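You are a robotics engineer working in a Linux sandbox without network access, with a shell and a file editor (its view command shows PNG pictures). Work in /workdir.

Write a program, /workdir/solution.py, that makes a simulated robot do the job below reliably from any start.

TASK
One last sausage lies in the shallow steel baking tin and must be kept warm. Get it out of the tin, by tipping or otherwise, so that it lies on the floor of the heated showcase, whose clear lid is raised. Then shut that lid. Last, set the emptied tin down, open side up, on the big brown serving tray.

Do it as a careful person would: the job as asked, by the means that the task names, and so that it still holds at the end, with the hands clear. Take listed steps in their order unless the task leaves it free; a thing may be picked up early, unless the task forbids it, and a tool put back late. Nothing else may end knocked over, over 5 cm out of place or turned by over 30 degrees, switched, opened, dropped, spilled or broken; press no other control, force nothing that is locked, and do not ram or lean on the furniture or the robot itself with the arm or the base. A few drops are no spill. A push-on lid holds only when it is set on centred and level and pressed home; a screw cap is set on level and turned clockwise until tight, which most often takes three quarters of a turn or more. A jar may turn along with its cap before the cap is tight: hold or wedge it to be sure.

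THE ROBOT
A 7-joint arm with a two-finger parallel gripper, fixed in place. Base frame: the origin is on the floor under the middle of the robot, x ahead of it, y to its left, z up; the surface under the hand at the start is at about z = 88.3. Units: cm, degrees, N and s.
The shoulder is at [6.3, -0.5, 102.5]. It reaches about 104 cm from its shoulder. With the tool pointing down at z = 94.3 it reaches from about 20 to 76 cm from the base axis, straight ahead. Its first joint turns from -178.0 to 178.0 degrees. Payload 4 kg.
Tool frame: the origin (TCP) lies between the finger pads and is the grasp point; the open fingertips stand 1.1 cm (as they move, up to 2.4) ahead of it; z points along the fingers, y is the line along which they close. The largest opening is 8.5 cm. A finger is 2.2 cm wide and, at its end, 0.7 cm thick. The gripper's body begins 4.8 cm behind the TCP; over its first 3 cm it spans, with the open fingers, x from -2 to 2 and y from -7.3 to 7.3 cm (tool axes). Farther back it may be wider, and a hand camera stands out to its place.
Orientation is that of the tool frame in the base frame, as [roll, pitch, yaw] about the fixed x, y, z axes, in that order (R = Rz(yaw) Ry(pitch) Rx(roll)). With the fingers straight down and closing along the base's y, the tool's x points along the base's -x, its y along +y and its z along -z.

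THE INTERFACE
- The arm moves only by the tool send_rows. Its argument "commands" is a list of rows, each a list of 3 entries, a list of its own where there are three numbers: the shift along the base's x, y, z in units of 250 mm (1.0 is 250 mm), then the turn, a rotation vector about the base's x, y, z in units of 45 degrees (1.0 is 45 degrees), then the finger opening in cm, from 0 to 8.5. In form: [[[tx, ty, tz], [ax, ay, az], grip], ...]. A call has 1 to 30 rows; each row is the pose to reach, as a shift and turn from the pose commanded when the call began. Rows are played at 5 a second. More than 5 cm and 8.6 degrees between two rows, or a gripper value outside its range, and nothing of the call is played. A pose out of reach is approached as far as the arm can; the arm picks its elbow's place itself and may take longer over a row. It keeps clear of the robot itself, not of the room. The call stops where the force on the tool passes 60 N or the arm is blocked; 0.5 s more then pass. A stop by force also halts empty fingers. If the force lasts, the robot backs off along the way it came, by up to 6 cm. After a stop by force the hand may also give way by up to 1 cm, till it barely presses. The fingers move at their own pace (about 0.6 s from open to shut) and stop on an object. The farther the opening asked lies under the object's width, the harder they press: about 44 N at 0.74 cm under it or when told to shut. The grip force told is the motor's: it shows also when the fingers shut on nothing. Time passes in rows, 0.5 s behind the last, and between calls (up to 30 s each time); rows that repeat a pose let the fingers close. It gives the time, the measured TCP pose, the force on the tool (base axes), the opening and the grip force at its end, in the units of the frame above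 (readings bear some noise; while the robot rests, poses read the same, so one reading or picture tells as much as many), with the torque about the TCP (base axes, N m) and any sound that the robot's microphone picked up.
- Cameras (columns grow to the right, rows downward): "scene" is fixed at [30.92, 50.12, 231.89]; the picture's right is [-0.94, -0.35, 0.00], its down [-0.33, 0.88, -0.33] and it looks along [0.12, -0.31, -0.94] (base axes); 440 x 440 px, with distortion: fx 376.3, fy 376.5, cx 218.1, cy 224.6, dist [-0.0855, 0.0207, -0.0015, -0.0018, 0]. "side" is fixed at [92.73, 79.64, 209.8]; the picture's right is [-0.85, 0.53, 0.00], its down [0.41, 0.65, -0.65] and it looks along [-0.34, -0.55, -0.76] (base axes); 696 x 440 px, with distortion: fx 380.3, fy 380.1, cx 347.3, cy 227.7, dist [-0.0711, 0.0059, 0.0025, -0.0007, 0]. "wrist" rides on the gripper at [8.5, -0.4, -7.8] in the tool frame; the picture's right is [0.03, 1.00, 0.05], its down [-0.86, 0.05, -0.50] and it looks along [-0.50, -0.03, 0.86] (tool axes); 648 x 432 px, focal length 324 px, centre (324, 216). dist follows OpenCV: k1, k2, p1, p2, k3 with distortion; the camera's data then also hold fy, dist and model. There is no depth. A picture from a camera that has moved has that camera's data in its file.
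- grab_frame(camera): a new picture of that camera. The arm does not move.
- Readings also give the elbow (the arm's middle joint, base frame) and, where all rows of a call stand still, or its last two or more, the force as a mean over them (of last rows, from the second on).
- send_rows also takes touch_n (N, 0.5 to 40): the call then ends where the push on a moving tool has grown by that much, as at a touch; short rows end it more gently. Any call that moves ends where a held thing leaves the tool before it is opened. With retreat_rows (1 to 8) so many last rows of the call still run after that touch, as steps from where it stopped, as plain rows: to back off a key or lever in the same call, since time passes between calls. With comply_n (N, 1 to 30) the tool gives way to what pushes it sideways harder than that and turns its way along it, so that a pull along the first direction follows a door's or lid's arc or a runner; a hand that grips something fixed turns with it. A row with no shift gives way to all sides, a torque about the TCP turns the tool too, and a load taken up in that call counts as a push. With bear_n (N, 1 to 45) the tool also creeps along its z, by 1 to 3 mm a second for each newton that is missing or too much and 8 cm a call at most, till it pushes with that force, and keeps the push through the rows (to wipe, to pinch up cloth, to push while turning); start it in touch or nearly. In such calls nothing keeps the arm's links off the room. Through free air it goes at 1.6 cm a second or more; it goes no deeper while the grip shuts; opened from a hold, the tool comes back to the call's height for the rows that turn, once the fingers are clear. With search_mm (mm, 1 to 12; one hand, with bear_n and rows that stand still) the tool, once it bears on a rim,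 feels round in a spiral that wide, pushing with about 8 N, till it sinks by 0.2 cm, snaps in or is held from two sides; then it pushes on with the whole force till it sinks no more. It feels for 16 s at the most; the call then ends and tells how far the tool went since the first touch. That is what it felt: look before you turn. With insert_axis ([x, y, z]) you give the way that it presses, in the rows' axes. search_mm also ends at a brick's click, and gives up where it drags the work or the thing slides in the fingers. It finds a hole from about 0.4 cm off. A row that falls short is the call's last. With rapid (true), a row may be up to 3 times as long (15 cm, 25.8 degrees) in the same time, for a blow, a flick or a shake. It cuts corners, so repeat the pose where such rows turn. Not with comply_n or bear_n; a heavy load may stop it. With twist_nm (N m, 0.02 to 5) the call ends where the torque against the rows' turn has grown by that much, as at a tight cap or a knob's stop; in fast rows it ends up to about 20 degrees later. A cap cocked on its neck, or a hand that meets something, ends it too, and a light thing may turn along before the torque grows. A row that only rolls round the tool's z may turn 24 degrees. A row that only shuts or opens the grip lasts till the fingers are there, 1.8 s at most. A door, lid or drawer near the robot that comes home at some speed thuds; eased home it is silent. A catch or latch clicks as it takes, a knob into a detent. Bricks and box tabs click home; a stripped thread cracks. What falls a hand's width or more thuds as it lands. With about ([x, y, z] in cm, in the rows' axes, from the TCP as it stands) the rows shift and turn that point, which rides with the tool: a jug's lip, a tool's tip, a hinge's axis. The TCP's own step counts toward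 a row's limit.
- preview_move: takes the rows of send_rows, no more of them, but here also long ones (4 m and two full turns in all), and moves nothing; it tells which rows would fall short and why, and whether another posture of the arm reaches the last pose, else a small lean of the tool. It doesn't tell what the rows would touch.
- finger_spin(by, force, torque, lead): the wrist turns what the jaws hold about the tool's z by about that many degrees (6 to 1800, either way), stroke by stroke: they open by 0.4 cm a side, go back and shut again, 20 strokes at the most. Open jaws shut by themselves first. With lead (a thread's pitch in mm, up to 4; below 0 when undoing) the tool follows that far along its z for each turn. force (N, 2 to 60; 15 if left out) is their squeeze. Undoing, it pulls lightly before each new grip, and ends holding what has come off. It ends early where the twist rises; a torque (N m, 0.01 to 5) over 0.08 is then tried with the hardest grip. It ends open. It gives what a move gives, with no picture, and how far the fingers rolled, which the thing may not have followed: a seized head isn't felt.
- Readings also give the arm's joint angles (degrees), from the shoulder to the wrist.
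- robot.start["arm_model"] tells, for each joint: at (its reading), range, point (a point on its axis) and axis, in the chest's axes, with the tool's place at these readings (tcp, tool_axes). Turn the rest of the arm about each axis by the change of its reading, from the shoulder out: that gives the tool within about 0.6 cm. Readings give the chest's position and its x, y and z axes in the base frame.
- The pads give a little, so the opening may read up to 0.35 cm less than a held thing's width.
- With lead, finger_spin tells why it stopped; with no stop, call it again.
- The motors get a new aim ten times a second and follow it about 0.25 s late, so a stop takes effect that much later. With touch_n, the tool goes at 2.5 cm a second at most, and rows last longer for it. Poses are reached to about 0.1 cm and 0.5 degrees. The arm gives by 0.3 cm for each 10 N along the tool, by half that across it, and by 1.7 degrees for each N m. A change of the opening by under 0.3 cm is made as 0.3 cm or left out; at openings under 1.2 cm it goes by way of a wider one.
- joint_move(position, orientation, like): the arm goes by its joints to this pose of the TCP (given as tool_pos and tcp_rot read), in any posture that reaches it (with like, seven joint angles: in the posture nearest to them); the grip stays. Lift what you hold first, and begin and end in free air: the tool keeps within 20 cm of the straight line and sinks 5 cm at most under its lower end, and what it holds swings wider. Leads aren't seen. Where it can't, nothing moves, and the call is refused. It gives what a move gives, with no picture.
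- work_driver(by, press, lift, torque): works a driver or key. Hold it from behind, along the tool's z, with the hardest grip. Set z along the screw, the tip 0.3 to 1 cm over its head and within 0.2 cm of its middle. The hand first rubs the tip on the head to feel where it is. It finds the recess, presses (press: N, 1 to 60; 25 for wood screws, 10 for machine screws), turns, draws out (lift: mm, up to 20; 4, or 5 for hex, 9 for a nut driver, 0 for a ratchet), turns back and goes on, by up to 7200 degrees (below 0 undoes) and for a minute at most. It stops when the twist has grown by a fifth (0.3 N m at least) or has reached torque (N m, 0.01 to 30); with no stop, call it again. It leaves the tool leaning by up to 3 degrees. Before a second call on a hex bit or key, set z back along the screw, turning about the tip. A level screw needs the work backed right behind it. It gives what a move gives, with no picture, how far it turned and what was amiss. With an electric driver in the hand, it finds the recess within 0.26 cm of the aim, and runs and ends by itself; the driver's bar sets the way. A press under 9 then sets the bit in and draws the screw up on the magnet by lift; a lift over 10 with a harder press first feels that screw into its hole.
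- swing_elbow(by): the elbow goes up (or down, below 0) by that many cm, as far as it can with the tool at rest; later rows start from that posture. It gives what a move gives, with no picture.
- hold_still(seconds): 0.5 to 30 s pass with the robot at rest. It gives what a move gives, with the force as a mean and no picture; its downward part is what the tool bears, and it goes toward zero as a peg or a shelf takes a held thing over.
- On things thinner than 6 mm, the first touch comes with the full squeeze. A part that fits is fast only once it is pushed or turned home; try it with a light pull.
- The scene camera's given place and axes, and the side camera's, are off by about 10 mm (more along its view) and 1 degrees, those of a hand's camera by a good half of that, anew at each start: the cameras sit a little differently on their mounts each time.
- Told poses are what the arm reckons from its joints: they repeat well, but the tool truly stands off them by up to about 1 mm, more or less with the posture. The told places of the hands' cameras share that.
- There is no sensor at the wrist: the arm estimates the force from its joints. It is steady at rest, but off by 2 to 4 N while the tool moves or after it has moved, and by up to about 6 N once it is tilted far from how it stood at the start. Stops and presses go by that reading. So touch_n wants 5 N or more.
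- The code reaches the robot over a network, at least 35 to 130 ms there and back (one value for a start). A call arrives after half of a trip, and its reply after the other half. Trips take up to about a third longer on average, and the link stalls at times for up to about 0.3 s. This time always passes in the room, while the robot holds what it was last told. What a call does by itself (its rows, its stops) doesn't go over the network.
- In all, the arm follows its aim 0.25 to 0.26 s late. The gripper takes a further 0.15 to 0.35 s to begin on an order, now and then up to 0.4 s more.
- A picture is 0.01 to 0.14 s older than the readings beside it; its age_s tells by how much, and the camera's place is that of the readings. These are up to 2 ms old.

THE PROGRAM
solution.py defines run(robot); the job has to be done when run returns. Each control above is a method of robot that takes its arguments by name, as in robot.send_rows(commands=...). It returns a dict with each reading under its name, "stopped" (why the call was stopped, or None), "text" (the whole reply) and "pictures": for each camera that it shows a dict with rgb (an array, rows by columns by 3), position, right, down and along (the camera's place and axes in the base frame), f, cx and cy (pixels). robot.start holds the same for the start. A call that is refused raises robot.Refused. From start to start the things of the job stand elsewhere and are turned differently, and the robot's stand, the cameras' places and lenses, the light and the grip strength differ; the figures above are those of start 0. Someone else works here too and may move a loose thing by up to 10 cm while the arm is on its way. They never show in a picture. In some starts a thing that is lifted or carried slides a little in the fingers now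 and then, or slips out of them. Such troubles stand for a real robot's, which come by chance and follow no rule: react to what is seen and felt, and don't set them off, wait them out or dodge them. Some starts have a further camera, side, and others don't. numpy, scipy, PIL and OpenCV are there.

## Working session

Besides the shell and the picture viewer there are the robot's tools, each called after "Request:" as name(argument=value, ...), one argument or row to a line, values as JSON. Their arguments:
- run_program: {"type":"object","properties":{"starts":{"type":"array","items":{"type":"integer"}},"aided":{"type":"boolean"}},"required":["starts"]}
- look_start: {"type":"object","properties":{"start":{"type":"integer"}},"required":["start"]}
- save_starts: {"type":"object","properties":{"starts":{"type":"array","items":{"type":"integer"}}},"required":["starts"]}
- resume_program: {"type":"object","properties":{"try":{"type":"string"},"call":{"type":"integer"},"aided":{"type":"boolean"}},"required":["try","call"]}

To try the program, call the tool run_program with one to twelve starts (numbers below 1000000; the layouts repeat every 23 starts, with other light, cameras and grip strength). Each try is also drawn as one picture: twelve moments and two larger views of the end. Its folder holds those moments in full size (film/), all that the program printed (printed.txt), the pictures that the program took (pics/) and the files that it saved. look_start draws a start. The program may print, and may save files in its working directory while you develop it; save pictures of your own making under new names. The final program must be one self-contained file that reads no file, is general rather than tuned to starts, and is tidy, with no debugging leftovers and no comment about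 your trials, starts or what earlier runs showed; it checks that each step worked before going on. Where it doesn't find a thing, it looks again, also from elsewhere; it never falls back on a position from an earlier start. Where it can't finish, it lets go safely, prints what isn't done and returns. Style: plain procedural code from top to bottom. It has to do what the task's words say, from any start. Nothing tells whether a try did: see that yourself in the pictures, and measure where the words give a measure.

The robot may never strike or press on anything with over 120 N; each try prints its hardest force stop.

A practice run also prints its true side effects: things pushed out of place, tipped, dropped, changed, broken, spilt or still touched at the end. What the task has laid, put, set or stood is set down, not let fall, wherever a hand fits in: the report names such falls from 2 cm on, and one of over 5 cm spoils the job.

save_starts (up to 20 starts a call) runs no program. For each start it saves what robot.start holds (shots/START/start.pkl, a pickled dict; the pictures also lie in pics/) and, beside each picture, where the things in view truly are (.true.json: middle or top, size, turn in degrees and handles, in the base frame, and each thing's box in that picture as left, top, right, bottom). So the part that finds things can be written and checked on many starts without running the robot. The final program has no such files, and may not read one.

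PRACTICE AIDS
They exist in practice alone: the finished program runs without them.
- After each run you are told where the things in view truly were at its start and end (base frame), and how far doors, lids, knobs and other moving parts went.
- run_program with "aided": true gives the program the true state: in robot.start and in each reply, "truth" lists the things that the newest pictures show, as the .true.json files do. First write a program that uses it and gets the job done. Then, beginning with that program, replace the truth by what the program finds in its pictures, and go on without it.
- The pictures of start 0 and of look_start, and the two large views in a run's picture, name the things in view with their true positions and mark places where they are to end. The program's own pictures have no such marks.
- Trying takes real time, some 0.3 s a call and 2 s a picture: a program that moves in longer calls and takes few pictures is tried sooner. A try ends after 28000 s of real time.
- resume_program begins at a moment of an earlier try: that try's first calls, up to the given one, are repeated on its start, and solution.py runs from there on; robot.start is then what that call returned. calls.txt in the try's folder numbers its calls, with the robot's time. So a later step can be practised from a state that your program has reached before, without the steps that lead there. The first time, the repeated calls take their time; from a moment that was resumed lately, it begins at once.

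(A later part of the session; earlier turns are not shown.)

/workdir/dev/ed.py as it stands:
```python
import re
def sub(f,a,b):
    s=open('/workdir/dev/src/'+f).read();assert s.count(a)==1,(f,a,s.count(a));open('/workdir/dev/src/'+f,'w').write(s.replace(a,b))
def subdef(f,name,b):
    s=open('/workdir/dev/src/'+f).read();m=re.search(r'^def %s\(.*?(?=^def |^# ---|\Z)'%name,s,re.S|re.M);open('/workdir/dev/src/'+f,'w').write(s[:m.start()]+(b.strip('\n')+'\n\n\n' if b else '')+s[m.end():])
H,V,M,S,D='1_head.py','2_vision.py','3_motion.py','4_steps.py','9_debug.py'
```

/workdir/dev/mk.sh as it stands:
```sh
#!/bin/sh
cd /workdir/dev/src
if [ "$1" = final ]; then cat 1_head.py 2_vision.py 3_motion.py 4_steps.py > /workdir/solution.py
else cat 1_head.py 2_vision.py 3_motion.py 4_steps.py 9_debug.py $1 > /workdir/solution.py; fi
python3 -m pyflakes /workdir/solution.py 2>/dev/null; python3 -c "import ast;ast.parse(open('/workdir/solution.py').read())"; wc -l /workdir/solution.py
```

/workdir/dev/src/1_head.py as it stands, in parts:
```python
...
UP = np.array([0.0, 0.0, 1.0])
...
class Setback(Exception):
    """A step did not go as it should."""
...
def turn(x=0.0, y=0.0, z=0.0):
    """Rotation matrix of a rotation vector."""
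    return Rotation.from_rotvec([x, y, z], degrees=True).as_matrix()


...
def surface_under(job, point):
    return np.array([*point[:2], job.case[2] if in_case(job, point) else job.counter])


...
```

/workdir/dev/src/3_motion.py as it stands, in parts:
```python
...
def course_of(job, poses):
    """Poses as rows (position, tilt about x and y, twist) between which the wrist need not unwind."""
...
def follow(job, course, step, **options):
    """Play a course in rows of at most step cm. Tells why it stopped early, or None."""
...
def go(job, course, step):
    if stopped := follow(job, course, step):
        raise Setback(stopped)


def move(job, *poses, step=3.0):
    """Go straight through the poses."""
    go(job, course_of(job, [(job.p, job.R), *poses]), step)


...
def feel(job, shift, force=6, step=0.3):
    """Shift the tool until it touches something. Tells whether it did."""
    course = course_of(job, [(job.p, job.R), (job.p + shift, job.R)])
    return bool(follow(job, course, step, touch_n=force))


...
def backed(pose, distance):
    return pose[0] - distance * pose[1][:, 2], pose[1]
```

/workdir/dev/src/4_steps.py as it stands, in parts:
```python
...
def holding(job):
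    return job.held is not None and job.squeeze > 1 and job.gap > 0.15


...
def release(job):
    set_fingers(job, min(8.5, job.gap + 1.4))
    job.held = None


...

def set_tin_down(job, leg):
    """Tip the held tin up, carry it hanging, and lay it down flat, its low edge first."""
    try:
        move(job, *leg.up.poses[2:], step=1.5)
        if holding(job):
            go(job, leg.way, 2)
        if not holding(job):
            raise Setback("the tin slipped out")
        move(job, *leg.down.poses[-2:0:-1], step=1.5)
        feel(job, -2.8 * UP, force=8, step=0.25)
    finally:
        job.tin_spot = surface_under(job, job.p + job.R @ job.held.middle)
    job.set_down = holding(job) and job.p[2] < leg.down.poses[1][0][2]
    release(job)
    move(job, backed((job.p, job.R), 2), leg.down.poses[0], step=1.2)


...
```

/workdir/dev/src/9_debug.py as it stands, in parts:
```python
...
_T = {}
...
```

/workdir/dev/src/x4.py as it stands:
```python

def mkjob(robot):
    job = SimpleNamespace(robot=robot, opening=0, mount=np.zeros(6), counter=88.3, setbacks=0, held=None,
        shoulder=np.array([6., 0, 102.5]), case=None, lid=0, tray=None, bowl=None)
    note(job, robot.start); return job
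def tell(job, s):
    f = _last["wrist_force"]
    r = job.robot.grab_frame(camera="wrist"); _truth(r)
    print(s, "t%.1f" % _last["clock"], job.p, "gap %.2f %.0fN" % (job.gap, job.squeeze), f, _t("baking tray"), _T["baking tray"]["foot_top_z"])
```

```bash
cd /workdir/dev; grep -E " (16[6-9]|17[0-2])\.. s" ../runs/030_start73/calls.txt; grep -E " (19[4-9])\.. s" ../runs/030_start84/calls.txt; grep -E " (17[7-9]|18[0-3])\.. s" ../runs/030_start79/calls.txt
cat src/x4.py > src/x7.py; cat >> src/x7.py <<'EOF'
def run(robot):
    job = mkjob(robot); tell(job, "start")
    t = _T["baking tray"]; c = np.array(t["centre"]); inward = turn(z=t["yaw"] + 90)[:, 0]
    inward *= np.sign(inward @ (c - job.p)); pivot = c + 7.55 * t["size"][0] / 30.7 * inward - 0.6 * UP; axis = np.cross(UP, inward)
    p0, R0 = job.p, job.R; lean = 10 if job.gap > .5 else 0
    def at(a, d, h=1.5, yaw=0):
        R = turn(z=yaw) @ turn(*a * axis)
        return pivot + R @ (p0 - pivot) + h * UP - inward * d, turn(z=yaw) @ turn(*max(0, a - lean) * axis) @ R0
    def do(*poses, step=1.5):
        s = follow(job, course_of(job, [(job.p, job.R), *poses]), step)
        return "ok" if not s else "STOP %s %s" % (s[11:30], job.p)
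    def own(s):
        tell(job, s); print("     in tool", (_T["baking tray"]["centre"] - job.p) @ job.R)
    for a in ((0, 2.5), (6, 2.5), (12, 2.5), (24, 2.5), (37, 2.5, 2.5), (37, 2.5, 7)):
        own("%s %s" % (a, do(at(*a))))
        if job.gap < .1: return
    for k in range(6):
        own(do(at(37, 2.5, 7, -25), at(37, 2.5, 7, 25), at(37, 2.5, 7), step=2))
        if job.gap < .1: return
EOF
./mk.sh x7.py
```

```text
75 167.2 s send_rows
76 169.3 s send_rows
77 170.9 s send_rows
78 172.2 s send_rows
78 194.4 s send_rows
79 196.8 s send_rows
80 198.3 s send_rows
81 199.6 s send_rows
78 178.3 s send_rows
79 181.5 s send_rows
80 182.5 s send_rows
1385 /workdir/solution.py
```

Request:
resume_program(
  try="030_start73",
  call=76,
  aided=true,
)

```text
start 73: the program ran to its end; ended at 171 s after 3 calls; force stops 0; side effects: the hand isn't clear of baking tray; picture: runs/035_start73/film.png
truly, at the start (base frame, cm): sausage middle [32.0, 17.5, 88.7], turned -85.0 degrees; heated showcase floor top [71.6, -13.0, 95.9], turned -85.0 degrees; showcase lid middle [66.5, -13.4, 141.8], turned to 52.7 degrees (shut 0.0, open 72.0); baking tray middle [31.9, 17.6, 88.1], turned -85.0 degrees; serving tray middle [65.5, 56.4, 88.4], turned 121.0 degrees
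truly, at the end (base frame, cm): sausage middle [65.6, -13.4, 96.9], turned -84.0 degrees; heated showcase floor top [71.6, -13.0, 95.9], turned -85.0 degrees; showcase lid middle [65.4, -13.5, 125.1], turned to -0.0 degrees (shut 0.0, open 72.0); baking tray middle [33.8, 17.8, 88.1], turned -85.0 degrees; serving tray middle [65.5, 56.4, 88.4], turned 121.0 degrees; cereal bowl middle [26.9, 43.6, 90.0], turned -91.0 degrees
truly, parts that move: showcase lid turns from 0 (shut) to 72 (open) degrees: 52.7 at the start, -0 to 52.7 on the way, -0 at the end
start t169.3 [40.12 19.61 90.24] gap 0.36 39N [-0.9, -1.0, -2.5]  TRUE [31.6, 17.7, 88.1] yaw -86.0 tilt 1 [87.2, 88.9]
(0, 2.5) STOP row 2: the held thi [42.64 19.76 91.72] t170.9 [42.64 19.76 91.72] gap 0.00 34N [0.1, -0.3, -2.4]  TRUE [33.8, 17.8, 88.1] yaw -85.0 tilt 1 [87.2, 88.9]
     in tool [ 2.08 -7.19  6.25]
```

Request:
resume_program(
  try="030_start79",
  call=78,
  aided=true,
)

```text
start 79: the program ran to its end; ended at 212 s after 25 calls; force stops 0; side effects: baking tray tipped; sausage broken; baking tray is still touched; picture: runs/036_start79/film.png
truly, at the start (base frame, cm): sausage middle [34.0, 16.1, 88.9], turned -89.0 degrees; heated showcase floor top [71.4, -16.2, 96.1], turned -89.0 degrees; showcase lid middle [69.0, -16.2, 145.7], turned to 66.8 degrees (shut 0.0, open 72.0); baking tray middle [34.0, 16.2, 88.2], turned -89.0 degrees; serving tray middle [68.5, 53.0, 88.6], turned 103.0 degrees
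truly, at the end (base frame, cm): sausage middle [65.3, -6.5, 96.9], turned -89.0 degrees; heated showcase floor top [71.4, -16.2, 96.1], turned -89.0 degrees; showcase lid middle [65.2, -16.3, 125.3], turned to -0.0 degrees (shut 0.0, open 72.0); baking tray middle [34.2, 16.3, 99.4], turned -90.0 degrees; serving tray middle [68.5, 53.0, 88.6], turned 103.0 degrees; cereal bowl middle [27.4, 47.6, 90.2], turned -105.0 degrees
truly, parts that move: showcase lid turns from 0 (shut) to 72 (open) degrees: 66.8 at the start, -0 to 66.8 on the way, -0 at the end; showcase heat dial turns from 0 (shut) to 180 (open) degrees: 0 at the start, 0 to 0 on the way, 0 at the end
start t176.3 [41.81 17.67 90.37] gap 0.36 32N [0.2, -2.9, -1.0]  TRUE [33.4, 16.3, 88.2] yaw -90.0 tilt 1 [87.4, 89.1]
(0, 2.5) ok t177.3 [44.41 17.59 91.87] gap 0.36 32N [-2.2, -2.0, -5.4]  TRUE [36.1, 16.2, 89.3] yaw -89.0 tilt 4 [87.9, 90.6]
     in tool [ 2.31 -6.95  4.89]
(6, 2.5) ok t178.3 [43.88 17.76 93.56] gap 0.36 33N [0.7, -2.2, -6.4]  TRUE [35.8, 16.3, 90.2] yaw -89.0 tilt 9 [88.2, 92.3]
     in tool [ 2.31 -6.97  4.98]
(12, 2.5) ok t179.3 [43.36 17.64 95.15] gap 0.40 32N [0.1, -0.6, -6.8]  TRUE [35.7, 16.1, 91.0] yaw -89.0 tilt 16 [88.1, 93.8]
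     in tool [ 2.24 -6.98  4.96]
(24, 2.5) ok t180.5 [41.81 17.62 98.06] gap 0.36 32N [0.1, -2.6, -5.2]  TRUE [35.2, 16.1, 92.3] yaw -89.0 tilt 28 [87.8, 96.8]
     in tool [ 2.3  -6.99  5.01]
(37, 2.5, 2.5) ok t181.9 [ 39.46  17.73 101.88] gap 0.36 32N [0.9, -2.3, -5.4]  TRUE [34.3, 16.3, 94.9] yaw -89.0 tilt 40 [89.0, 100.7]
     in tool [ 2.29 -6.92  4.92]
(37, 2.5, 7) ok t183.3 [ 39.34  17.66 106.47] gap 0.36 32N [-0.3, -1.5, -6.3]  TRUE [34.2, 16.2, 99.4] yaw -90.0 tilt 41 [93.5, 105.3]
     in tool [ 2.28 -6.97  4.98]
ok t188.1 [ 39.54  17.69 106.36] gap 0.36 32N [-0.6, -1.8, -5.1]  TRUE [34.3, 16.2, 99.3] yaw -89.0 tilt 40 [93.4, 105.2]
     in tool [ 2.29 -7.06  4.95]
ok t192.8 [ 39.39  17.64 106.39] gap 0.36 32N [0.0, -0.8, -4.7]  TRUE [34.2, 16.2, 99.4] yaw -90.0 tilt 41 [93.5, 105.2]
     in tool [ 2.21 -7.    4.9 ]
ok t197.7 [ 39.44  17.7  106.32] gap 0.36 33N [-1.2, -0.7, -3.8]  TRUE [34.2, 16.2, 99.3] yaw -89.0 tilt 40 [93.5, 105.2]
     in tool [ 2.31 -7.02  4.94]
ok t202.4 [ 39.37  17.63 106.46] gap 0.36 32N [-0.2, -2.3, -4.9]  TRUE [34.2, 16.2, 99.4] yaw -90.0 tilt 41 [93.5, 105.3]
     in tool [ 2.29 -7.01  4.93]
ok t207.2 [ 39.44  17.67 106.37] gap 0.36 32N [0.1, -2.1, -4.6]  TRUE [34.2, 16.3, 99.4] yaw -89.0 tilt 40 [93.6, 105.2]
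     in tool [ 2.33 -6.99  4.86]
ok t212.0 [ 39.42  17.71 106.42] gap 0.36 32N [-0.5, -0.5, -3.9]  TRUE [34.2, 16.3, 99.4] yaw -90.0 tilt 40 [93.5, 105.3]
     in tool [ 2.32 -7.02  4.89]
```

Request:
resume_program(
  try="030_start84",
  call=79,
  aided=true,
)

```text
start 84: the program ran to its end; ended at 198 s after 3 calls; force stops 0; side effects: the hand isn't clear of baking tray; picture: runs/037_start84/film.png
truly, at the start (base frame, cm): sausage middle [42.0, 6.7, 89.9], turned -88.0 degrees; heated showcase floor top [75.9, -21.1, 97.0], turned -88.0 degrees; showcase lid middle [72.3, -21.2, 145.2], turned to 61.1 degrees (shut 0.0, open 72.0); baking tray middle [42.0, 7.0, 89.1], turned -88.0 degrees; serving tray middle [80.8, 43.8, 89.4], turned -174.0 degrees
truly, at the end (base frame, cm): sausage middle [69.6, -11.4, 98.1], turned -88.0 degrees; heated showcase floor top [75.9, -21.1, 97.0], turned -88.0 degrees; showcase lid middle [69.7, -21.3, 126.1], turned to -0.0 degrees (shut 0.0, open 72.0); baking tray middle [41.0, 6.9, 89.1], turned -89.0 degrees; serving tray middle [80.8, 43.8, 89.4], turned -174.0 degrees; cereal bowl middle [43.4, 40.0, 91.2], turned -138.0 degrees
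truly, parts that move: showcase lid turns from 0 (shut) to 72 (open) degrees: 61.1 at the start, -0 to 61.1 on the way, -0 at the end; showcase heat dial turns from 0 (shut) to 180 (open) degrees: 0 at the start, 0 to 0 on the way, 0 at the end
start t196.8 [34.64  6.07 91.15] gap 0.56 30N [1.3, 1.4, 4.9]  TRUE [42.6, 7.0, 89.1] yaw -88.0 tilt 1 [88.3, 90.0]
(0, 2.5) ok t197.8 [32.09  6.01 92.53] gap 0.00 25N [0.0, -1.4, 1.4]  TRUE [41.0, 6.9, 89.1] yaw -89.0 tilt 1 [88.3, 89.9]
     in tool [ 0.32 -8.19  4.97]
```

```bash
cd /workdir/dev; sed -i 's/for a in ((0, 2.5), (6, 2.5),/for a in ((0, 0, 0.4), (0, 0, 0.8), (0, 0, 1.3), (0, 1.2), (0, 2.5), (6, 2.5),/; s/for k in range(6)/for k in range(1)/' src/x7.py; ./mk.sh x7.py
```

```text
1385 /workdir/solution.py
```

Request:
resume_program(
  try="030_start73",
  call=76,
  aided=true,
)

```text
start 73: the program ran to its end; ended at 185 s after 23 calls; force stops 0; side effects: baking tray tipped; baking tray is still touched; picture: runs/038_start73/film.png
truly, at the start (base frame, cm): sausage middle [32.0, 17.5, 88.7], turned -85.0 degrees; heated showcase floor top [71.6, -13.0, 95.9], turned -85.0 degrees; showcase lid middle [66.5, -13.4, 141.8], turned to 52.7 degrees (shut 0.0, open 72.0); baking tray middle [31.9, 17.6, 88.1], turned -85.0 degrees; serving tray middle [65.5, 56.4, 88.4], turned 121.0 degrees
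truly, at the end (base frame, cm): sausage middle [65.6, -13.4, 96.9], turned -84.0 degrees; heated showcase floor top [71.6, -13.0, 95.9], turned -85.0 degrees; showcase lid middle [65.4, -13.5, 125.1], turned to -0.0 degrees (shut 0.0, open 72.0); baking tray middle [33.8, 17.8, 97.8], turned -82.0 degrees; serving tray middle [65.5, 56.4, 88.4], turned 121.0 degrees; cereal bowl middle [26.9, 43.6, 90.0], turned -91.0 degrees
truly, parts that move: showcase lid turns from 0 (shut) to 72 (open) degrees: 52.7 at the start, -0 to 52.7 on the way, -0 at the end
start t169.3 [40.12 19.61 90.24] gap 0.36 39N [-0.9, -1.0, -2.5]  TRUE [31.6, 17.7, 88.1] yaw -86.0 tilt 1 [87.2, 88.9]
(0, 0, 0.4) ok t170.1 [40.23 19.59 90.62] gap 0.36 39N [-0.4, -1.0, -5.4]  TRUE [31.7, 17.7, 88.2] yaw -86.0 tilt 2 [87.2, 89.3]
     in tool [ 1.48 -7.32  5.15]
(0, 0, 0.8) ok t170.9 [40.09 19.7  91.01] gap 0.36 40N [-0.6, -0.6, -5.3]  TRUE [31.6, 17.7, 88.4] yaw -85.0 tilt 4 [87.2, 89.7]
     in tool [ 1.54 -7.22  5.33]
(0, 0, 1.3) ok t171.7 [40.13 19.53 91.52] gap 0.40 39N [0.1, -0.4, -6.5]  TRUE [31.6, 17.6, 88.9] yaw -85.0 tilt 4 [87.5, 90.3]
     in tool [ 1.55 -7.24  5.34]
(0, 1.2) ok t172.5 [41.34 19.68 91.82] gap 0.40 40N [-0.9, -0.7, -6.5]  TRUE [32.8, 17.7, 89.2] yaw -85.0 tilt 4 [87.9, 90.5]
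     in tool [ 1.54 -7.2   5.43]
(0, 2.5) ok t173.3 [42.59 19.8  91.75] gap 0.40 39N [-0.4, -2.0, -5.3]  TRUE [34.1, 17.7, 89.1] yaw -85.0 tilt 4 [87.8, 90.5]
     in tool [ 1.52 -7.18  5.45]
(6, 2.5) ok t174.3 [42.21 19.82 93.47] gap 0.40 40N [0.5, -0.8, -5.7]  TRUE [34.0, 17.9, 90.0] yaw -85.0 tilt 10 [87.7, 92.2]
     in tool [ 1.54 -7.19  5.39]
(12, 2.5) ok t175.3 [41.67 19.74 95.07] gap 0.40 40N [-0.6, -1.3, -6.1]  TRUE [33.9, 17.7, 90.7] yaw -85.0 tilt 16 [87.6, 93.8]
     in tool [ 1.45 -7.23  5.4 ]
(24, 2.5) ok t176.6 [40.11 19.52 98.19] gap 0.40 40N [-0.2, -0.3, -5.1]  TRUE [33.4, 17.7, 92.3] yaw -85.0 tilt 28 [87.6, 96.9]
     in tool [ 1.55 -7.21  5.35]
(37, 2.5, 2.5) ok t178.2 [ 37.68  19.48 102.04] gap 0.40 39N [-2.2, -0.2, -5.0]  TRUE [32.8, 17.8, 94.1] yaw -84.0 tilt 43 [87.6, 100.7]
     in tool [ 1.97 -7.06  6.  ]
(37, 2.5, 7) ok t179.6 [ 37.63  19.41 106.58] gap 0.40 40N [-0.7, -1.1, -6.5]  TRUE [32.8, 17.6, 98.6] yaw -83.0 tilt 43 [92.0, 105.2]
     in tool [ 1.87 -7.07  6.07]
ok t184.4 [ 37.68  19.45 106.56] gap 0.44 40N [0.7, 0.9, -5.2]  TRUE [33.8, 17.8, 97.8] yaw -82.0 tilt 51 [90.2, 105.3]
     in tool [ 2.42 -6.37  6.93]
```

Request:
resume_program(
  try="030_start84",
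  call=79,
  aided=true,
)

```text
start 84: the program ran to its end; ended at 211 s after 23 calls; force stops 0; side effects: baking tray tipped; baking tray is still touched; picture: runs/039_start84/film.png
truly, at the start (base frame, cm): sausage middle [42.0, 6.7, 89.9], turned -88.0 degrees; heated showcase floor top [75.9, -21.1, 97.0], turned -88.0 degrees; showcase lid middle [72.3, -21.2, 145.2], turned to 61.1 degrees (shut 0.0, open 72.0); baking tray middle [42.0, 7.0, 89.1], turned -88.0 degrees; serving tray middle [80.8, 43.8, 89.4], turned -174.0 degrees
truly, at the end (base frame, cm): sausage middle [69.6, -11.4, 98.1], turned -88.0 degrees; heated showcase floor top [75.9, -21.1, 97.0], turned -88.0 degrees; showcase lid middle [69.7, -21.3, 126.1], turned to -0.0 degrees (shut 0.0, open 72.0); baking tray middle [41.7, 7.2, 99.6], turned -87.0 degrees; serving tray middle [80.8, 43.8, 89.4], turned -174.0 degrees; cereal bowl middle [43.4, 40.0, 91.2], turned -138.0 degrees
truly, parts that move: showcase lid turns from 0 (shut) to 72 (open) degrees: 61.1 at the start, -0 to 61.1 on the way, -0 at the end
start t196.8 [34.64  6.07 91.15] gap 0.56 30N [1.3, 1.4, 4.9]  TRUE [42.6, 7.0, 89.1] yaw -88.0 tilt 1 [88.3, 90.0]
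(0, 0, 0.4) ok t197.6 [34.64  6.06 91.47] gap 0.53 30N [0.7, -0.5, 0.9]  TRUE [42.6, 7.0, 89.3] yaw -88.0 tilt 1 [88.5, 90.0]
     in tool [ 0.03 -7.45  3.66]
(0, 0, 0.8) ok t198.4 [34.65  6.06 91.91] gap 0.47 29N [0.5, -0.2, 0.3]  TRUE [42.6, 7.0, 89.5] yaw -88.0 tilt 2 [88.4, 90.5]
     in tool [ 0.07 -7.4   3.89]
(0, 0, 1.3) ok t199.3 [34.63  6.04 92.51] gap 0.43 29N [1.1, 0.4, -1.6]  TRUE [42.5, 7.0, 89.8] yaw -88.0 tilt 5 [88.4, 91.1]
     in tool [ 0.08 -7.26  4.18]
(0, 1.2) ok t200.2 [33.38  6.06 92.57] gap 0.43 30N [2.1, -1.8, 1.8]  TRUE [41.3, 7.0, 89.8] yaw -88.0 tilt 5 [88.4, 91.1]
     in tool [ 0.17 -7.3   4.24]
(0, 2.5) ok t201.0 [32.25  6.03 92.69] gap 0.43 29N [3.5, 0.3, 2.2]  TRUE [40.2, 7.0, 89.8] yaw -88.0 tilt 5 [88.4, 91.2]
     in tool [ 0.11 -7.31  4.37]
(6, 2.5) ok t202.0 [32.33  5.94 94.19] gap 0.37 29N [-0.3, -0.9, -1.6]  TRUE [40.1, 7.0, 90.5] yaw -88.0 tilt 11 [88.4, 92.7]
     in tool [ 0.13 -7.03  5.07]
(12, 2.5) ok t203.0 [33.07  6.03 95.81] gap 0.40 28N [1.2, -1.4, -2.9]  TRUE [40.6, 7.1, 91.3] yaw -87.0 tilt 17 [88.3, 94.4]
     in tool [ 0.23 -6.83  5.61]
(24, 2.5) ok t204.3 [34.61  6.13 98.69] gap 0.40 29N [-2.0, -1.6, -3.3]  TRUE [41.0, 7.2, 92.8] yaw -87.0 tilt 29 [88.2, 97.3]
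     in tool [ 0.16 -6.71  5.63]
(37, 2.5, 2.5) ok t205.5 [ 36.79   6.06 102.47] gap 0.40 28N [-1.5, -0.5, -1.6]  TRUE [41.7, 7.1, 95.2] yaw -87.0 tilt 42 [89.1, 101.2]
     in tool [ 0.2  -6.79  5.65]
(37, 2.5, 7) ok t206.7 [ 36.89   6.19 106.88] gap 0.40 29N [-1.0, -0.4, -3.3]  TRUE [41.7, 7.2, 99.6] yaw -87.0 tilt 42 [93.6, 105.6]
     in tool [ 0.23 -6.71  5.67]
ok t211.1 [ 36.81   6.19 106.83] gap 0.40 28N [1.1, -1.4, -1.8]  TRUE [41.7, 7.2, 99.6] yaw -87.0 tilt 42 [93.6, 105.6]
     in tool [ 0.19 -6.76  5.6 ]
```

```bash
cd /workdir/dev; cat > e5.py <<'EOF'
from ed import *
subdef(S,'set_tin_down','''
def set_tin_down(job, leg):
    """Ease the held tin off the counter, tip it up, carry it hanging, and lay it down, its low edge first."""
    up, down = course_of(job, [(job.p, job.R), *leg.up.poses[1:]]), course_of(job, leg.down.poses[:0:-1])
    try:
        for course, step in ((up[:2], 0.3), (up[1:3], 0.6), (up[2:], 1.2), (leg.way, 2), (down, 1.5)):
            go(job, course, step)
            if not holding(job):
                raise Setback("the tin slipped out")
        feel(job, -2.8 * UP, force=8, step=0.25)
    finally:
        job.tin_spot = surface_under(job, job.p + job.R @ job.held.middle)
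    job.set_down = holding(job) and job.p[2] < leg.down.poses[1][0][2]
    release(job)
    move(job, backed((job.p, job.R), 2), leg.down.poses[0], step=1.2)
''')
EOF
python3 e5.py; ./mk.sh; export OMP_NUM_THREADS=1; (timeout 560 python3 p8.py 0 1 27 > out/a0.txt 2>&1 & timeout 560 python3 p8.py 1 1 27 > out/a1.txt 2>&1; wait); cat out/a0.txt out/a1.txt | sort -n | sed 's/\[[^]]*\] j6>[0-9-]*//g'
```

```text
1356 /workdir/solution.py
0 | t40 F(-90, 50):-1 d7  5s
1 | t40 F(90, 30):2 d8  | t40 F(90, -40):6 d4  22s
2 | t41 F(90, 20):3 d6  | t41 (90, -30):1 d3  29s
3 | t47 (-90, 20):-2 d10  25s
4 | t43 F(90, 30):-0 d7  6s
5 | t38 (90, 10):1 d7  | t38 (90, -30):7 d3  21s
6 | t38 (90, 40):1 d3  6s
7 | t45 (-90, -10):6 d9  | t45 (-90, 20):2 d5  15s
8 | t44 (-90, -10):13 d9  | t44 (-90, -30):0 d7  19s
9 | t41 F(90, 30):4 d7  5s
10 | t39 F(90, 40):1 d3  5s
11 | t48 (-90, 20):1 d8  15s
12 | t44 (-90, 30):2 d5  6s
13 | t50 F(-90, 20):3 d5  5s
14 | t37 (90, 10):8 d8  | t37 F(90, -50):3 d6  25s
15 | t37 (-90, 50):2 d5  6s
16 | t47 F(-90, 40):0 d3  7s
17 | t43 (-90, 30):3 d3  6s
18 | t47 F(-90, 10):4 d9  | t47 F(90, -50):8 d6  18s
19 | t46 (-90, -10):3 d13  | t46 F(90, 20):13 d14  | t46 (90, 10):9 d12  31s
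20 | t37 (-90, -40):2 d5  5s
21 | t37 F(90, 40):1 d4  5s
22 | t52 (-90, 10):-0 d10  20s
```

Request:
run_program(
  starts=[72,88,89,90,91,92,93,94,95,96,97,98],
  aided=true,
)

```text
start 72: the program ran to its end; ended at 1074 s after 400 calls; force stops 1, the hardest at 63 N; side effects: baking tray on the floor; baking tray was dropped, not set down; baking tray was let fall 98 cm into its place; picture: runs/040_start72/film.png
truly, at the start (base frame, cm): sausage middle [37.5, -1.9, 89.7], turned -91.0 degrees; heated showcase floor top [74.1, -24.4, 96.8], turned -91.0 degrees; showcase lid middle [72.9, -24.4, 147.6], turned to 71.9 degrees (shut 0.0, open 72.0); baking tray middle [37.5, -1.7, 89.0], turned -91.0 degrees; serving tray middle [76.0, 33.3, 89.3], turned -86.0 degrees; cereal bowl middle [38.9, 25.5, 90.9], turned -41.0 degrees; showcase heat dial middle [51.5, -45.9, 93.3], turned to 0.0 degrees (shut 0.0, open 180.0)
truly, at the end (base frame, cm): sausage middle [68.4, -14.3, 97.8], turned -89.0 degrees; heated showcase floor top [74.1, -24.4, 96.8], turned -91.0 degrees; showcase lid middle [67.8, -24.3, 126.0], turned to -0.0 degrees (shut 0.0, open 72.0); baking tray middle [-8.2, 61.8, 0.9], turned -79.0 degrees; serving tray middle [76.0, 33.3, 89.3], turned -86.0 degrees; cereal bowl middle [38.9, 25.5, 90.9], turned -41.0 degrees
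truly, parts that move: showcase lid turns from 0 (shut) to 72 (open) degrees: 71.9 at the start, -0 to 71.9 on the way, -0 at the end; showcase heat dial turns from 0 (shut) to 180 (open) degrees: 0 at the start, 0 to 0 on the way, 0 at the end
put_tin_on_tray: stopped in row 4: the force on the tool passed its limit at 63 N (the readings are from after the stop); the commanded pose is now the measured one
put_tin_on_tray: stopped in row 10: the held thing left the tool; the commanded pose is now the measured one
put_tin_on_tray: the tin slipped out
put_tin_on_tray: stopped in row 12: the held thing left the tool; the commanded pose is now the measured one
put_tin_on_tray: stopped in row 30: the held thing left the tool; the commanded pose is now the measured one
put_tin_on_tray: the tin does not lie still
put_tin_on_tray: the tin does not lie still
Not done: setting the tin on the serving tray.

start 88: the program ran to its end; ended at 971 s after 402 calls; force stops 0; side effects: none; picture: runs/040_start88/film.png
truly, at the start (base frame, cm): sausage middle [33.4, 23.3, 89.7], turned -91.0 degrees; heated showcase floor top [69.9, -10.8, 96.7], turned -91.0 degrees; showcase lid middle [66.7, -10.7, 145.5], turned to 63.1 degrees (shut 0.0, open 72.0); baking tray middle [33.4, 23.5, 88.9], turned -91.0 degrees; serving tray middle [77.4, 64.9, 89.3], turned 93.0 degrees
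truly, at the end (base frame, cm): sausage middle [64.0, -0.7, 97.9], turned -90.0 degrees; heated showcase floor top [69.9, -10.8, 96.7], turned -91.0 degrees; showcase lid middle [63.7, -10.7, 125.9], turned to -0.0 degrees (shut 0.0, open 72.0); baking tray middle [76.2, 63.6, 89.4], turned 93.0 degrees; serving tray middle [77.5, 64.9, 89.3], turned 93.0 degrees
truly, parts that move: showcase lid turns from 0 (shut) to 72 (open) degrees: 63.1 at the start, -0 to 63.1 on the way, -0 at the end; showcase heat dial turns from 0 (shut) to 180 (open) degrees: 0 at the start, 0 to 0 on the way, 0 at the end
put_tin_on_tray: the tin is not within the tray
put_tin_on_tray: the tin is not within the tray
put_tin_on_tray: the tin is not within the tray
The job is done.

start 89: the program ran to its end; ended at 294 s after 121 calls; force stops 0; side effects: none; picture: runs/040_start89/film.png
truly, at the start (base frame, cm): sausage middle [30.7, -22.4, 89.5], turned -139.0 degrees; heated showcase floor top [30.9, -71.6, 96.8], turned -139.0 degrees; showcase lid middle [29.9, -70.4, 147.2], turned to 70.4 degrees (shut 0.0, open 72.0); baking tray middle [30.8, -22.2, 88.9], turned -139.0 degrees; serving tray middle [88.7, -29.5, 89.2], turned -93.0 degrees; cereal bowl middle [57.2, 2.2, 90.9], turned -96.0 degrees
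truly, at the end (base frame, cm): sausage middle [34.4, -60.5, 97.8], turned -138.0 degrees; heated showcase floor top [30.9, -71.6, 96.8], turned -139.0 degrees; showcase lid middle [26.8, -66.9, 126.0], turned to -0.0 degrees (shut 0.0, open 72.0); baking tray middle [88.2, -29.5, 89.4], turned -93.0 degrees; serving tray middle [88.7, -29.5, 89.2], turned -93.0 degrees; cereal bowl middle [57.2, 2.2, 90.9], turned -96.0 degrees
truly, parts that move: showcase lid turns from 0 (shut) to 72 (open) degrees: 70.4 at the start, -0 to 70.4 on the way, -0 at the end; showcase heat dial turns from 0 (shut) to 180 (open) degrees: 0 at the start, 0 to 0 on the way, 0 at the end
The job is done.

start 90: the program ran to its end; ended at 330 s after 146 calls; force stops 0; side effects: none; picture: runs/040_start90/film.png
truly, at the start (base frame, cm): sausage middle [38.2, 5.2, 89.2], turned -95.0 degrees; heated showcase floor top [72.3, -31.5, 96.3], turned -95.0 degrees; showcase lid middle [71.0, -31.4, 147.0], turned to 71.5 degrees (shut 0.0, open 72.0); baking tray middle [38.2, 5.4, 88.4], turned -95.0 degrees; serving tray middle [77.4, 41.3, 88.7], turned -71.0 degrees
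truly, at the end (base frame, cm): sausage middle [67.1, -20.9, 97.4], turned -93.0 degrees; heated showcase floor top [72.3, -31.5, 96.3], turned -95.0 degrees; showcase lid middle [66.1, -31.0, 125.5], turned to -0.0 degrees (shut 0.0, open 72.0); baking tray middle [76.1, 40.3, 88.9], turned 109.0 degrees; serving tray middle [77.4, 41.3, 88.7], turned -71.0 degrees
truly, parts that move: showcase lid turns from 0 (shut) to 72 (open) degrees: 71.5 at the start, -0 to 71.5 on the way, -0 at the end; showcase heat dial turns from 0 (shut) to 180 (open) degrees: 0 at the start, 0 to 0 on the way, 0 at the end
put_tin_on_tray: stopped in row 14: the held thing left the tool; the commanded pose is now the measured one
put_tin_on_tray: stopped in row 10: the held thing left the tool; the commanded pose is now the measured one
The job is done.

start 91: the program ran to its end; ended at 228 s after 100 calls; force stops 0; side effects: none; picture: runs/040_start91/film.png
truly, at the start (base frame, cm): sausage middle [42.5, 4.2, 90.6], turned -90.0 degrees; heated showcase floor top [73.2, -24.3, 97.6], turned -90.0 degrees; showcase lid middle [68.2, -24.4, 143.7], turned to 53.3 degrees (shut 0.0, open 72.0); baking tray middle [42.5, 4.4, 89.9], turned -90.0 degrees; serving tray middle [71.5, 41.8, 90.2], turned 96.0 degrees
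truly, at the end (base frame, cm): sausage middle [67.0, -14.4, 98.5], turned -88.0 degrees; heated showcase floor top [73.2, -24.3, 97.6], turned -90.0 degrees; showcase lid middle [67.0, -24.4, 126.7], turned to -0.0 degrees (shut 0.0, open 72.0); baking tray middle [70.9, 41.3, 90.3], turned -84.0 degrees; serving tray middle [71.5, 41.8, 90.2], turned 96.0 degrees; cereal bowl middle [35.6, 36.0, 91.6], turned -67.0 degrees
truly, parts that move: showcase lid turns from 0 (shut) to 72 (open) degrees: 53.3 at the start, -0 to 53.3 on the way, -0 at the end; showcase heat dial turns from 0 (shut) to 180 (open) degrees: 0 at the start, 0 to 0 on the way, 0 at the end
The job is done.

start 92: the program ran to its end; ended at 233 s after 101 calls; force stops 0; side effects: sausage broken; picture: runs/040_start92/film.png
truly, at the start (base frame, cm): sausage middle [37.2, 20.6, 89.9], turned -89.0 degrees; heated showcase floor top [74.9, -14.5, 97.0], turned -89.0 degrees; showcase lid middle [69.5, -14.6, 142.6], turned to 51.6 degrees (shut 0.0, open 72.0); baking tray middle [37.2, 20.8, 89.1], turned -89.0 degrees; serving tray middle [69.7, 52.1, 89.5], turned 178.0 degrees
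truly, at the end (base frame, cm): sausage middle [68.9, -4.4, 98.0], turned -87.0 degrees; heated showcase floor top [74.9, -14.5, 97.0], turned -89.0 degrees; showcase lid middle [68.6, -14.6, 126.2], turned to -0.0 degrees (shut 0.0, open 72.0); baking tray middle [69.8, 52.7, 89.6], turned -12.0 degrees; serving tray middle [69.7, 52.1, 89.5], turned 178.0 degrees
truly, parts that move: showcase lid turns from 0 (shut) to 72 (open) degrees: 51.6 at the start, -0 to 51.6 on the way, -0 at the end; showcase heat dial turns from 0 (shut) to 180 (open) degrees: 0 at the start, 0 to 0 on the way, 0 at the end
The job is done.

start 93: the program ran to its end; ended at 369 s after 150 calls; force stops 0; side effects: none; picture: runs/040_start93/film.png
truly, at the start (base frame, cm): sausage middle [30.2, 20.6, 90.1], turned -91.0 degrees; heated showcase floor top [66.6, -16.8, 97.3], turned -91.0 degrees; showcase lid middle [62.8, -16.7, 145.3], turned to 60.5 degrees (shut 0.0, open 72.0); baking tray middle [30.2, 20.8, 89.4], turned -91.0 degrees; serving tray middle [63.2, 61.6, 89.7], turned 151.0 degrees
truly, at the end (base frame, cm): sausage middle [60.8, -6.7, 98.3], turned -90.0 degrees; heated showcase floor top [66.6, -16.8, 97.3], turned -91.0 degrees; showcase lid middle [60.4, -16.7, 126.4], turned to -0.0 degrees (shut 0.0, open 72.0); baking tray middle [63.6, 62.2, 89.9], turned -19.0 degrees; serving tray middle [63.3, 61.9, 89.7], turned 151.0 degrees
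truly, parts that move: showcase lid turns from 0 (shut) to 72 (open) degrees: 60.5 at the start, -0 to 60.5 on the way, -0 at the end; showcase heat dial turns from 0 (shut) to 180 (open) degrees: 0 at the start, 0 to 0 on the way, 0 at the end
put_tin_on_tray: stopped in row 6: the held thing left the tool; the commanded pose is now the measured one
The job is done.

start 94: the program ran to its end; ended at 428 s after 171 calls; force stops 0; side effects: none; picture: runs/040_start94/film.png
truly, at the start (base frame, cm): sausage middle [40.1, 1.2, 88.6], turned -89.0 degrees; heated showcase floor top [77.9, -32.5, 95.8], turned -89.0 degrees; showcase lid middle [75.2, -32.6, 145.1], turned to 65.6 degrees (shut 0.0, open 72.0); baking tray middle [40.1, 1.4, 87.9], turned -89.0 degrees; serving tray middle [77.4, 39.2, 88.2], turned 169.0 degrees
truly, at the end (base frame, cm): sausage middle [72.3, -22.9, 96.9], turned -86.0 degrees; heated showcase floor top [77.9, -32.5, 95.8], turned -89.0 degrees; showcase lid middle [71.7, -32.6, 124.9], turned to -0.0 degrees (shut 0.0, open 72.0); baking tray middle [78.2, 39.5, 88.4], turned 178.0 degrees; serving tray middle [77.4, 39.2, 88.2], turned 169.0 degrees; cereal bowl middle [43.0, 28.6, 89.8], turned -100.0 degrees
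truly, parts that move: showcase lid turns from 0 (shut) to 72 (open) degrees: 65.6 at the start, -0 to 65.6 on the way, -0 at the end; showcase heat dial turns from 0 (shut) to 180 (open) degrees: 0 at the start, 0 to 0 on the way, 0 at the end
put_tin_on_tray: stopped in row 16: the held thing left the tool; the commanded pose is now the measured one
The job is done.

start 95: the program ran to its end; ended at 1973 s after 666 calls; force stops 1, the hardest at 60 N; side effects: none; picture: runs/040_start95/film.png
truly, at the start (base frame, cm): sausage middle [37.5, -1.9, 89.7], turned -91.0 degrees; heated showcase floor top [74.1, -24.4, 96.8], turned -91.0 degrees; showcase lid middle [72.9, -24.4, 147.6], turned to 71.9 degrees (shut 0.0, open 72.0); baking tray middle [37.5, -1.7, 89.0], turned -91.0 degrees; serving tray middle [76.0, 33.3, 89.3], turned -86.0 degrees; cereal bowl middle [38.9, 25.5, 90.9], turned -41.0 degrees; showcase heat dial middle [51.5, -45.9, 93.3], turned to 0.0 degrees (shut 0.0, open 180.0)
truly, at the end (base frame, cm): sausage middle [68.2, -14.2, 97.8], turned -91.0 degrees; heated showcase floor top [74.1, -24.4, 96.8], turned -91.0 degrees; showcase lid middle [67.8, -24.3, 126.0], turned to 0.1 degrees (shut 0.0, open 72.0); baking tray middle [36.8, -8.9, 89.0], turned -68.0 degrees; serving tray middle [76.0, 33.3, 89.3], turned -86.0 degrees
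truly, parts that move: showcase lid turns from 0 (shut) to 72 (open) degrees: 71.9 at the start, 0.1 to 71.9 on the way, 0.1 at the end; showcase heat dial turns from 0 (shut) to 180 (open) degrees: 0 at the start, 0 to 0 on the way, 0 at the end
put_tin_on_tray: stopped in row 4: the force on the tool passed its limit at 60 N (the readings are from after the stop); the commanded pose is now the measured one
put_tin_on_tray: the arm fell short
put_tin_on_tray: the tin is not within the tray
put_tin_on_tray: the tin is not within the tray
put_tin_on_tray: the tin is not within the tray
put_tin_on_tray: the tin is not within the tray
put_tin_on_tray: the tin is not within the tray
Not done: setting the tin on the serving tray.

start 96: the program ran to its end; ended at 230 s after 97 calls; force stops 0; side effects: none; picture: runs/040_start96/film.png
truly, at the start (base frame, cm): sausage middle [32.0, 17.5, 88.7], turned -85.0 degrees; heated showcase floor top [71.6, -13.0, 95.9], turned -85.0 degrees; showcase lid middle [66.5, -13.4, 141.8], turned to 52.7 degrees (shut 0.0, open 72.0); baking tray middle [31.9, 17.6, 88.1], turned -85.0 degrees; serving tray middle [65.5, 56.4, 88.4], turned 121.0 degrees
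truly, at the end (base frame, cm): sausage middle [65.2, -8.4, 96.9], turned -84.0 degrees; showcase lid middle [65.4, -13.5, 125.1], turned to -0.0 degrees (shut 0.0, open 72.0); baking tray middle [66.1, 56.6, 88.5], turned 111.0 degrees; serving tray middle [65.5, 56.4, 88.4], turned 121.0 degrees; cereal bowl middle [26.9, 43.6, 90.0], turned -91.0 degrees
truly, parts that move: showcase lid turns from 0 (shut) to 72 (open) degrees: 52.7 at the start, -0 to 52.7 on the way, -0 at the end; showcase heat dial turns from 0 (shut) to 180 (open) degrees: 0 at the start, 0 to 0 on the way, 0 at the end
The job is done.

start 97: the program ran to its end; ended at 305 s after 126 calls; force stops 0; side effects: none; picture: runs/040_start97/film.png
truly, at the start (base frame, cm): sausage middle [38.1, -7.2, 89.4], turned -88.0 degrees; heated showcase floor top [69.7, -35.1, 96.5], turned -88.0 degrees; showcase lid middle [66.1, -35.2, 144.8], turned to 61.3 degrees (shut 0.0, open 72.0); baking tray middle [38.1, -7.0, 88.7], turned -88.0 degrees; serving tray middle [85.6, 28.5, 89.0], turned -25.0 degrees; cereal bowl middle [30.9, 22.8, 90.6], turned -51.0 degrees
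truly, at the end (base frame, cm): sausage middle [65.5, -25.1, 97.5], turned -85.0 degrees; heated showcase floor top [69.7, -35.1, 96.5], turned -88.0 degrees; showcase lid middle [63.5, -35.3, 125.7], turned to -0.0 degrees (shut 0.0, open 72.0); baking tray middle [85.9, 28.6, 89.1], turned -25.0 degrees; serving tray middle [85.6, 28.5, 89.0], turned -25.0 degrees; cereal bowl middle [30.9, 22.8, 90.6], turned -51.0 degrees
truly, parts that move: showcase lid turns from 0 (shut) to 72 (open) degrees: 61.3 at the start, -0 to 61.3 on the way, -0 at the end; showcase heat dial turns from 0 (shut) to 180 (open) degrees: 0 at the start, 0 to 0 on the way, 0 at the end
The job is done.

start 98: the program ran to its end; ended at 248 s after 103 calls; force stops 0; side effects: none; picture: runs/040_start98/film.png
truly, at the start (base frame, cm): sausage middle [32.9, -5.6, 90.3], turned -91.0 degrees; heated showcase floor top [69.6, -38.6, 97.5], turned -90.0 degrees; showcase lid middle [67.7, -38.6, 147.6], turned to 68.7 degrees (shut 0.0, open 72.0); baking tray middle [32.9, -5.4, 89.6], turned -90.0 degrees; serving tray middle [77.9, 34.8, 90.0], turned 82.0 degrees; cereal bowl middle [29.8, 29.7, 91.6], turned -51.0 degrees
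truly, at the end (base frame, cm): sausage middle [64.0, -28.6, 98.5], turned -89.0 degrees; heated showcase floor top [69.6, -38.6, 97.5], turned -90.0 degrees; showcase lid middle [63.4, -38.6, 126.8], turned to 0.3 degrees (shut 0.0, open 72.0); baking tray middle [78.7, 34.9, 90.1], turned 82.0 degrees; serving tray middle [77.9, 34.8, 90.0], turned 82.0 degrees; cereal bowl middle [29.8, 29.7, 91.6], turned -51.0 degrees
truly, parts that move: showcase lid turns from 0 (shut) to 72 (open) degrees: 68.7 at the start, 0.3 to 68.7 on the way, 0.3 at the end; showcase heat dial turns from 0 (shut) to 180 (open) degrees: 0 at the start, 0 to 0 on the way, 0 at the end
The job is done.
```

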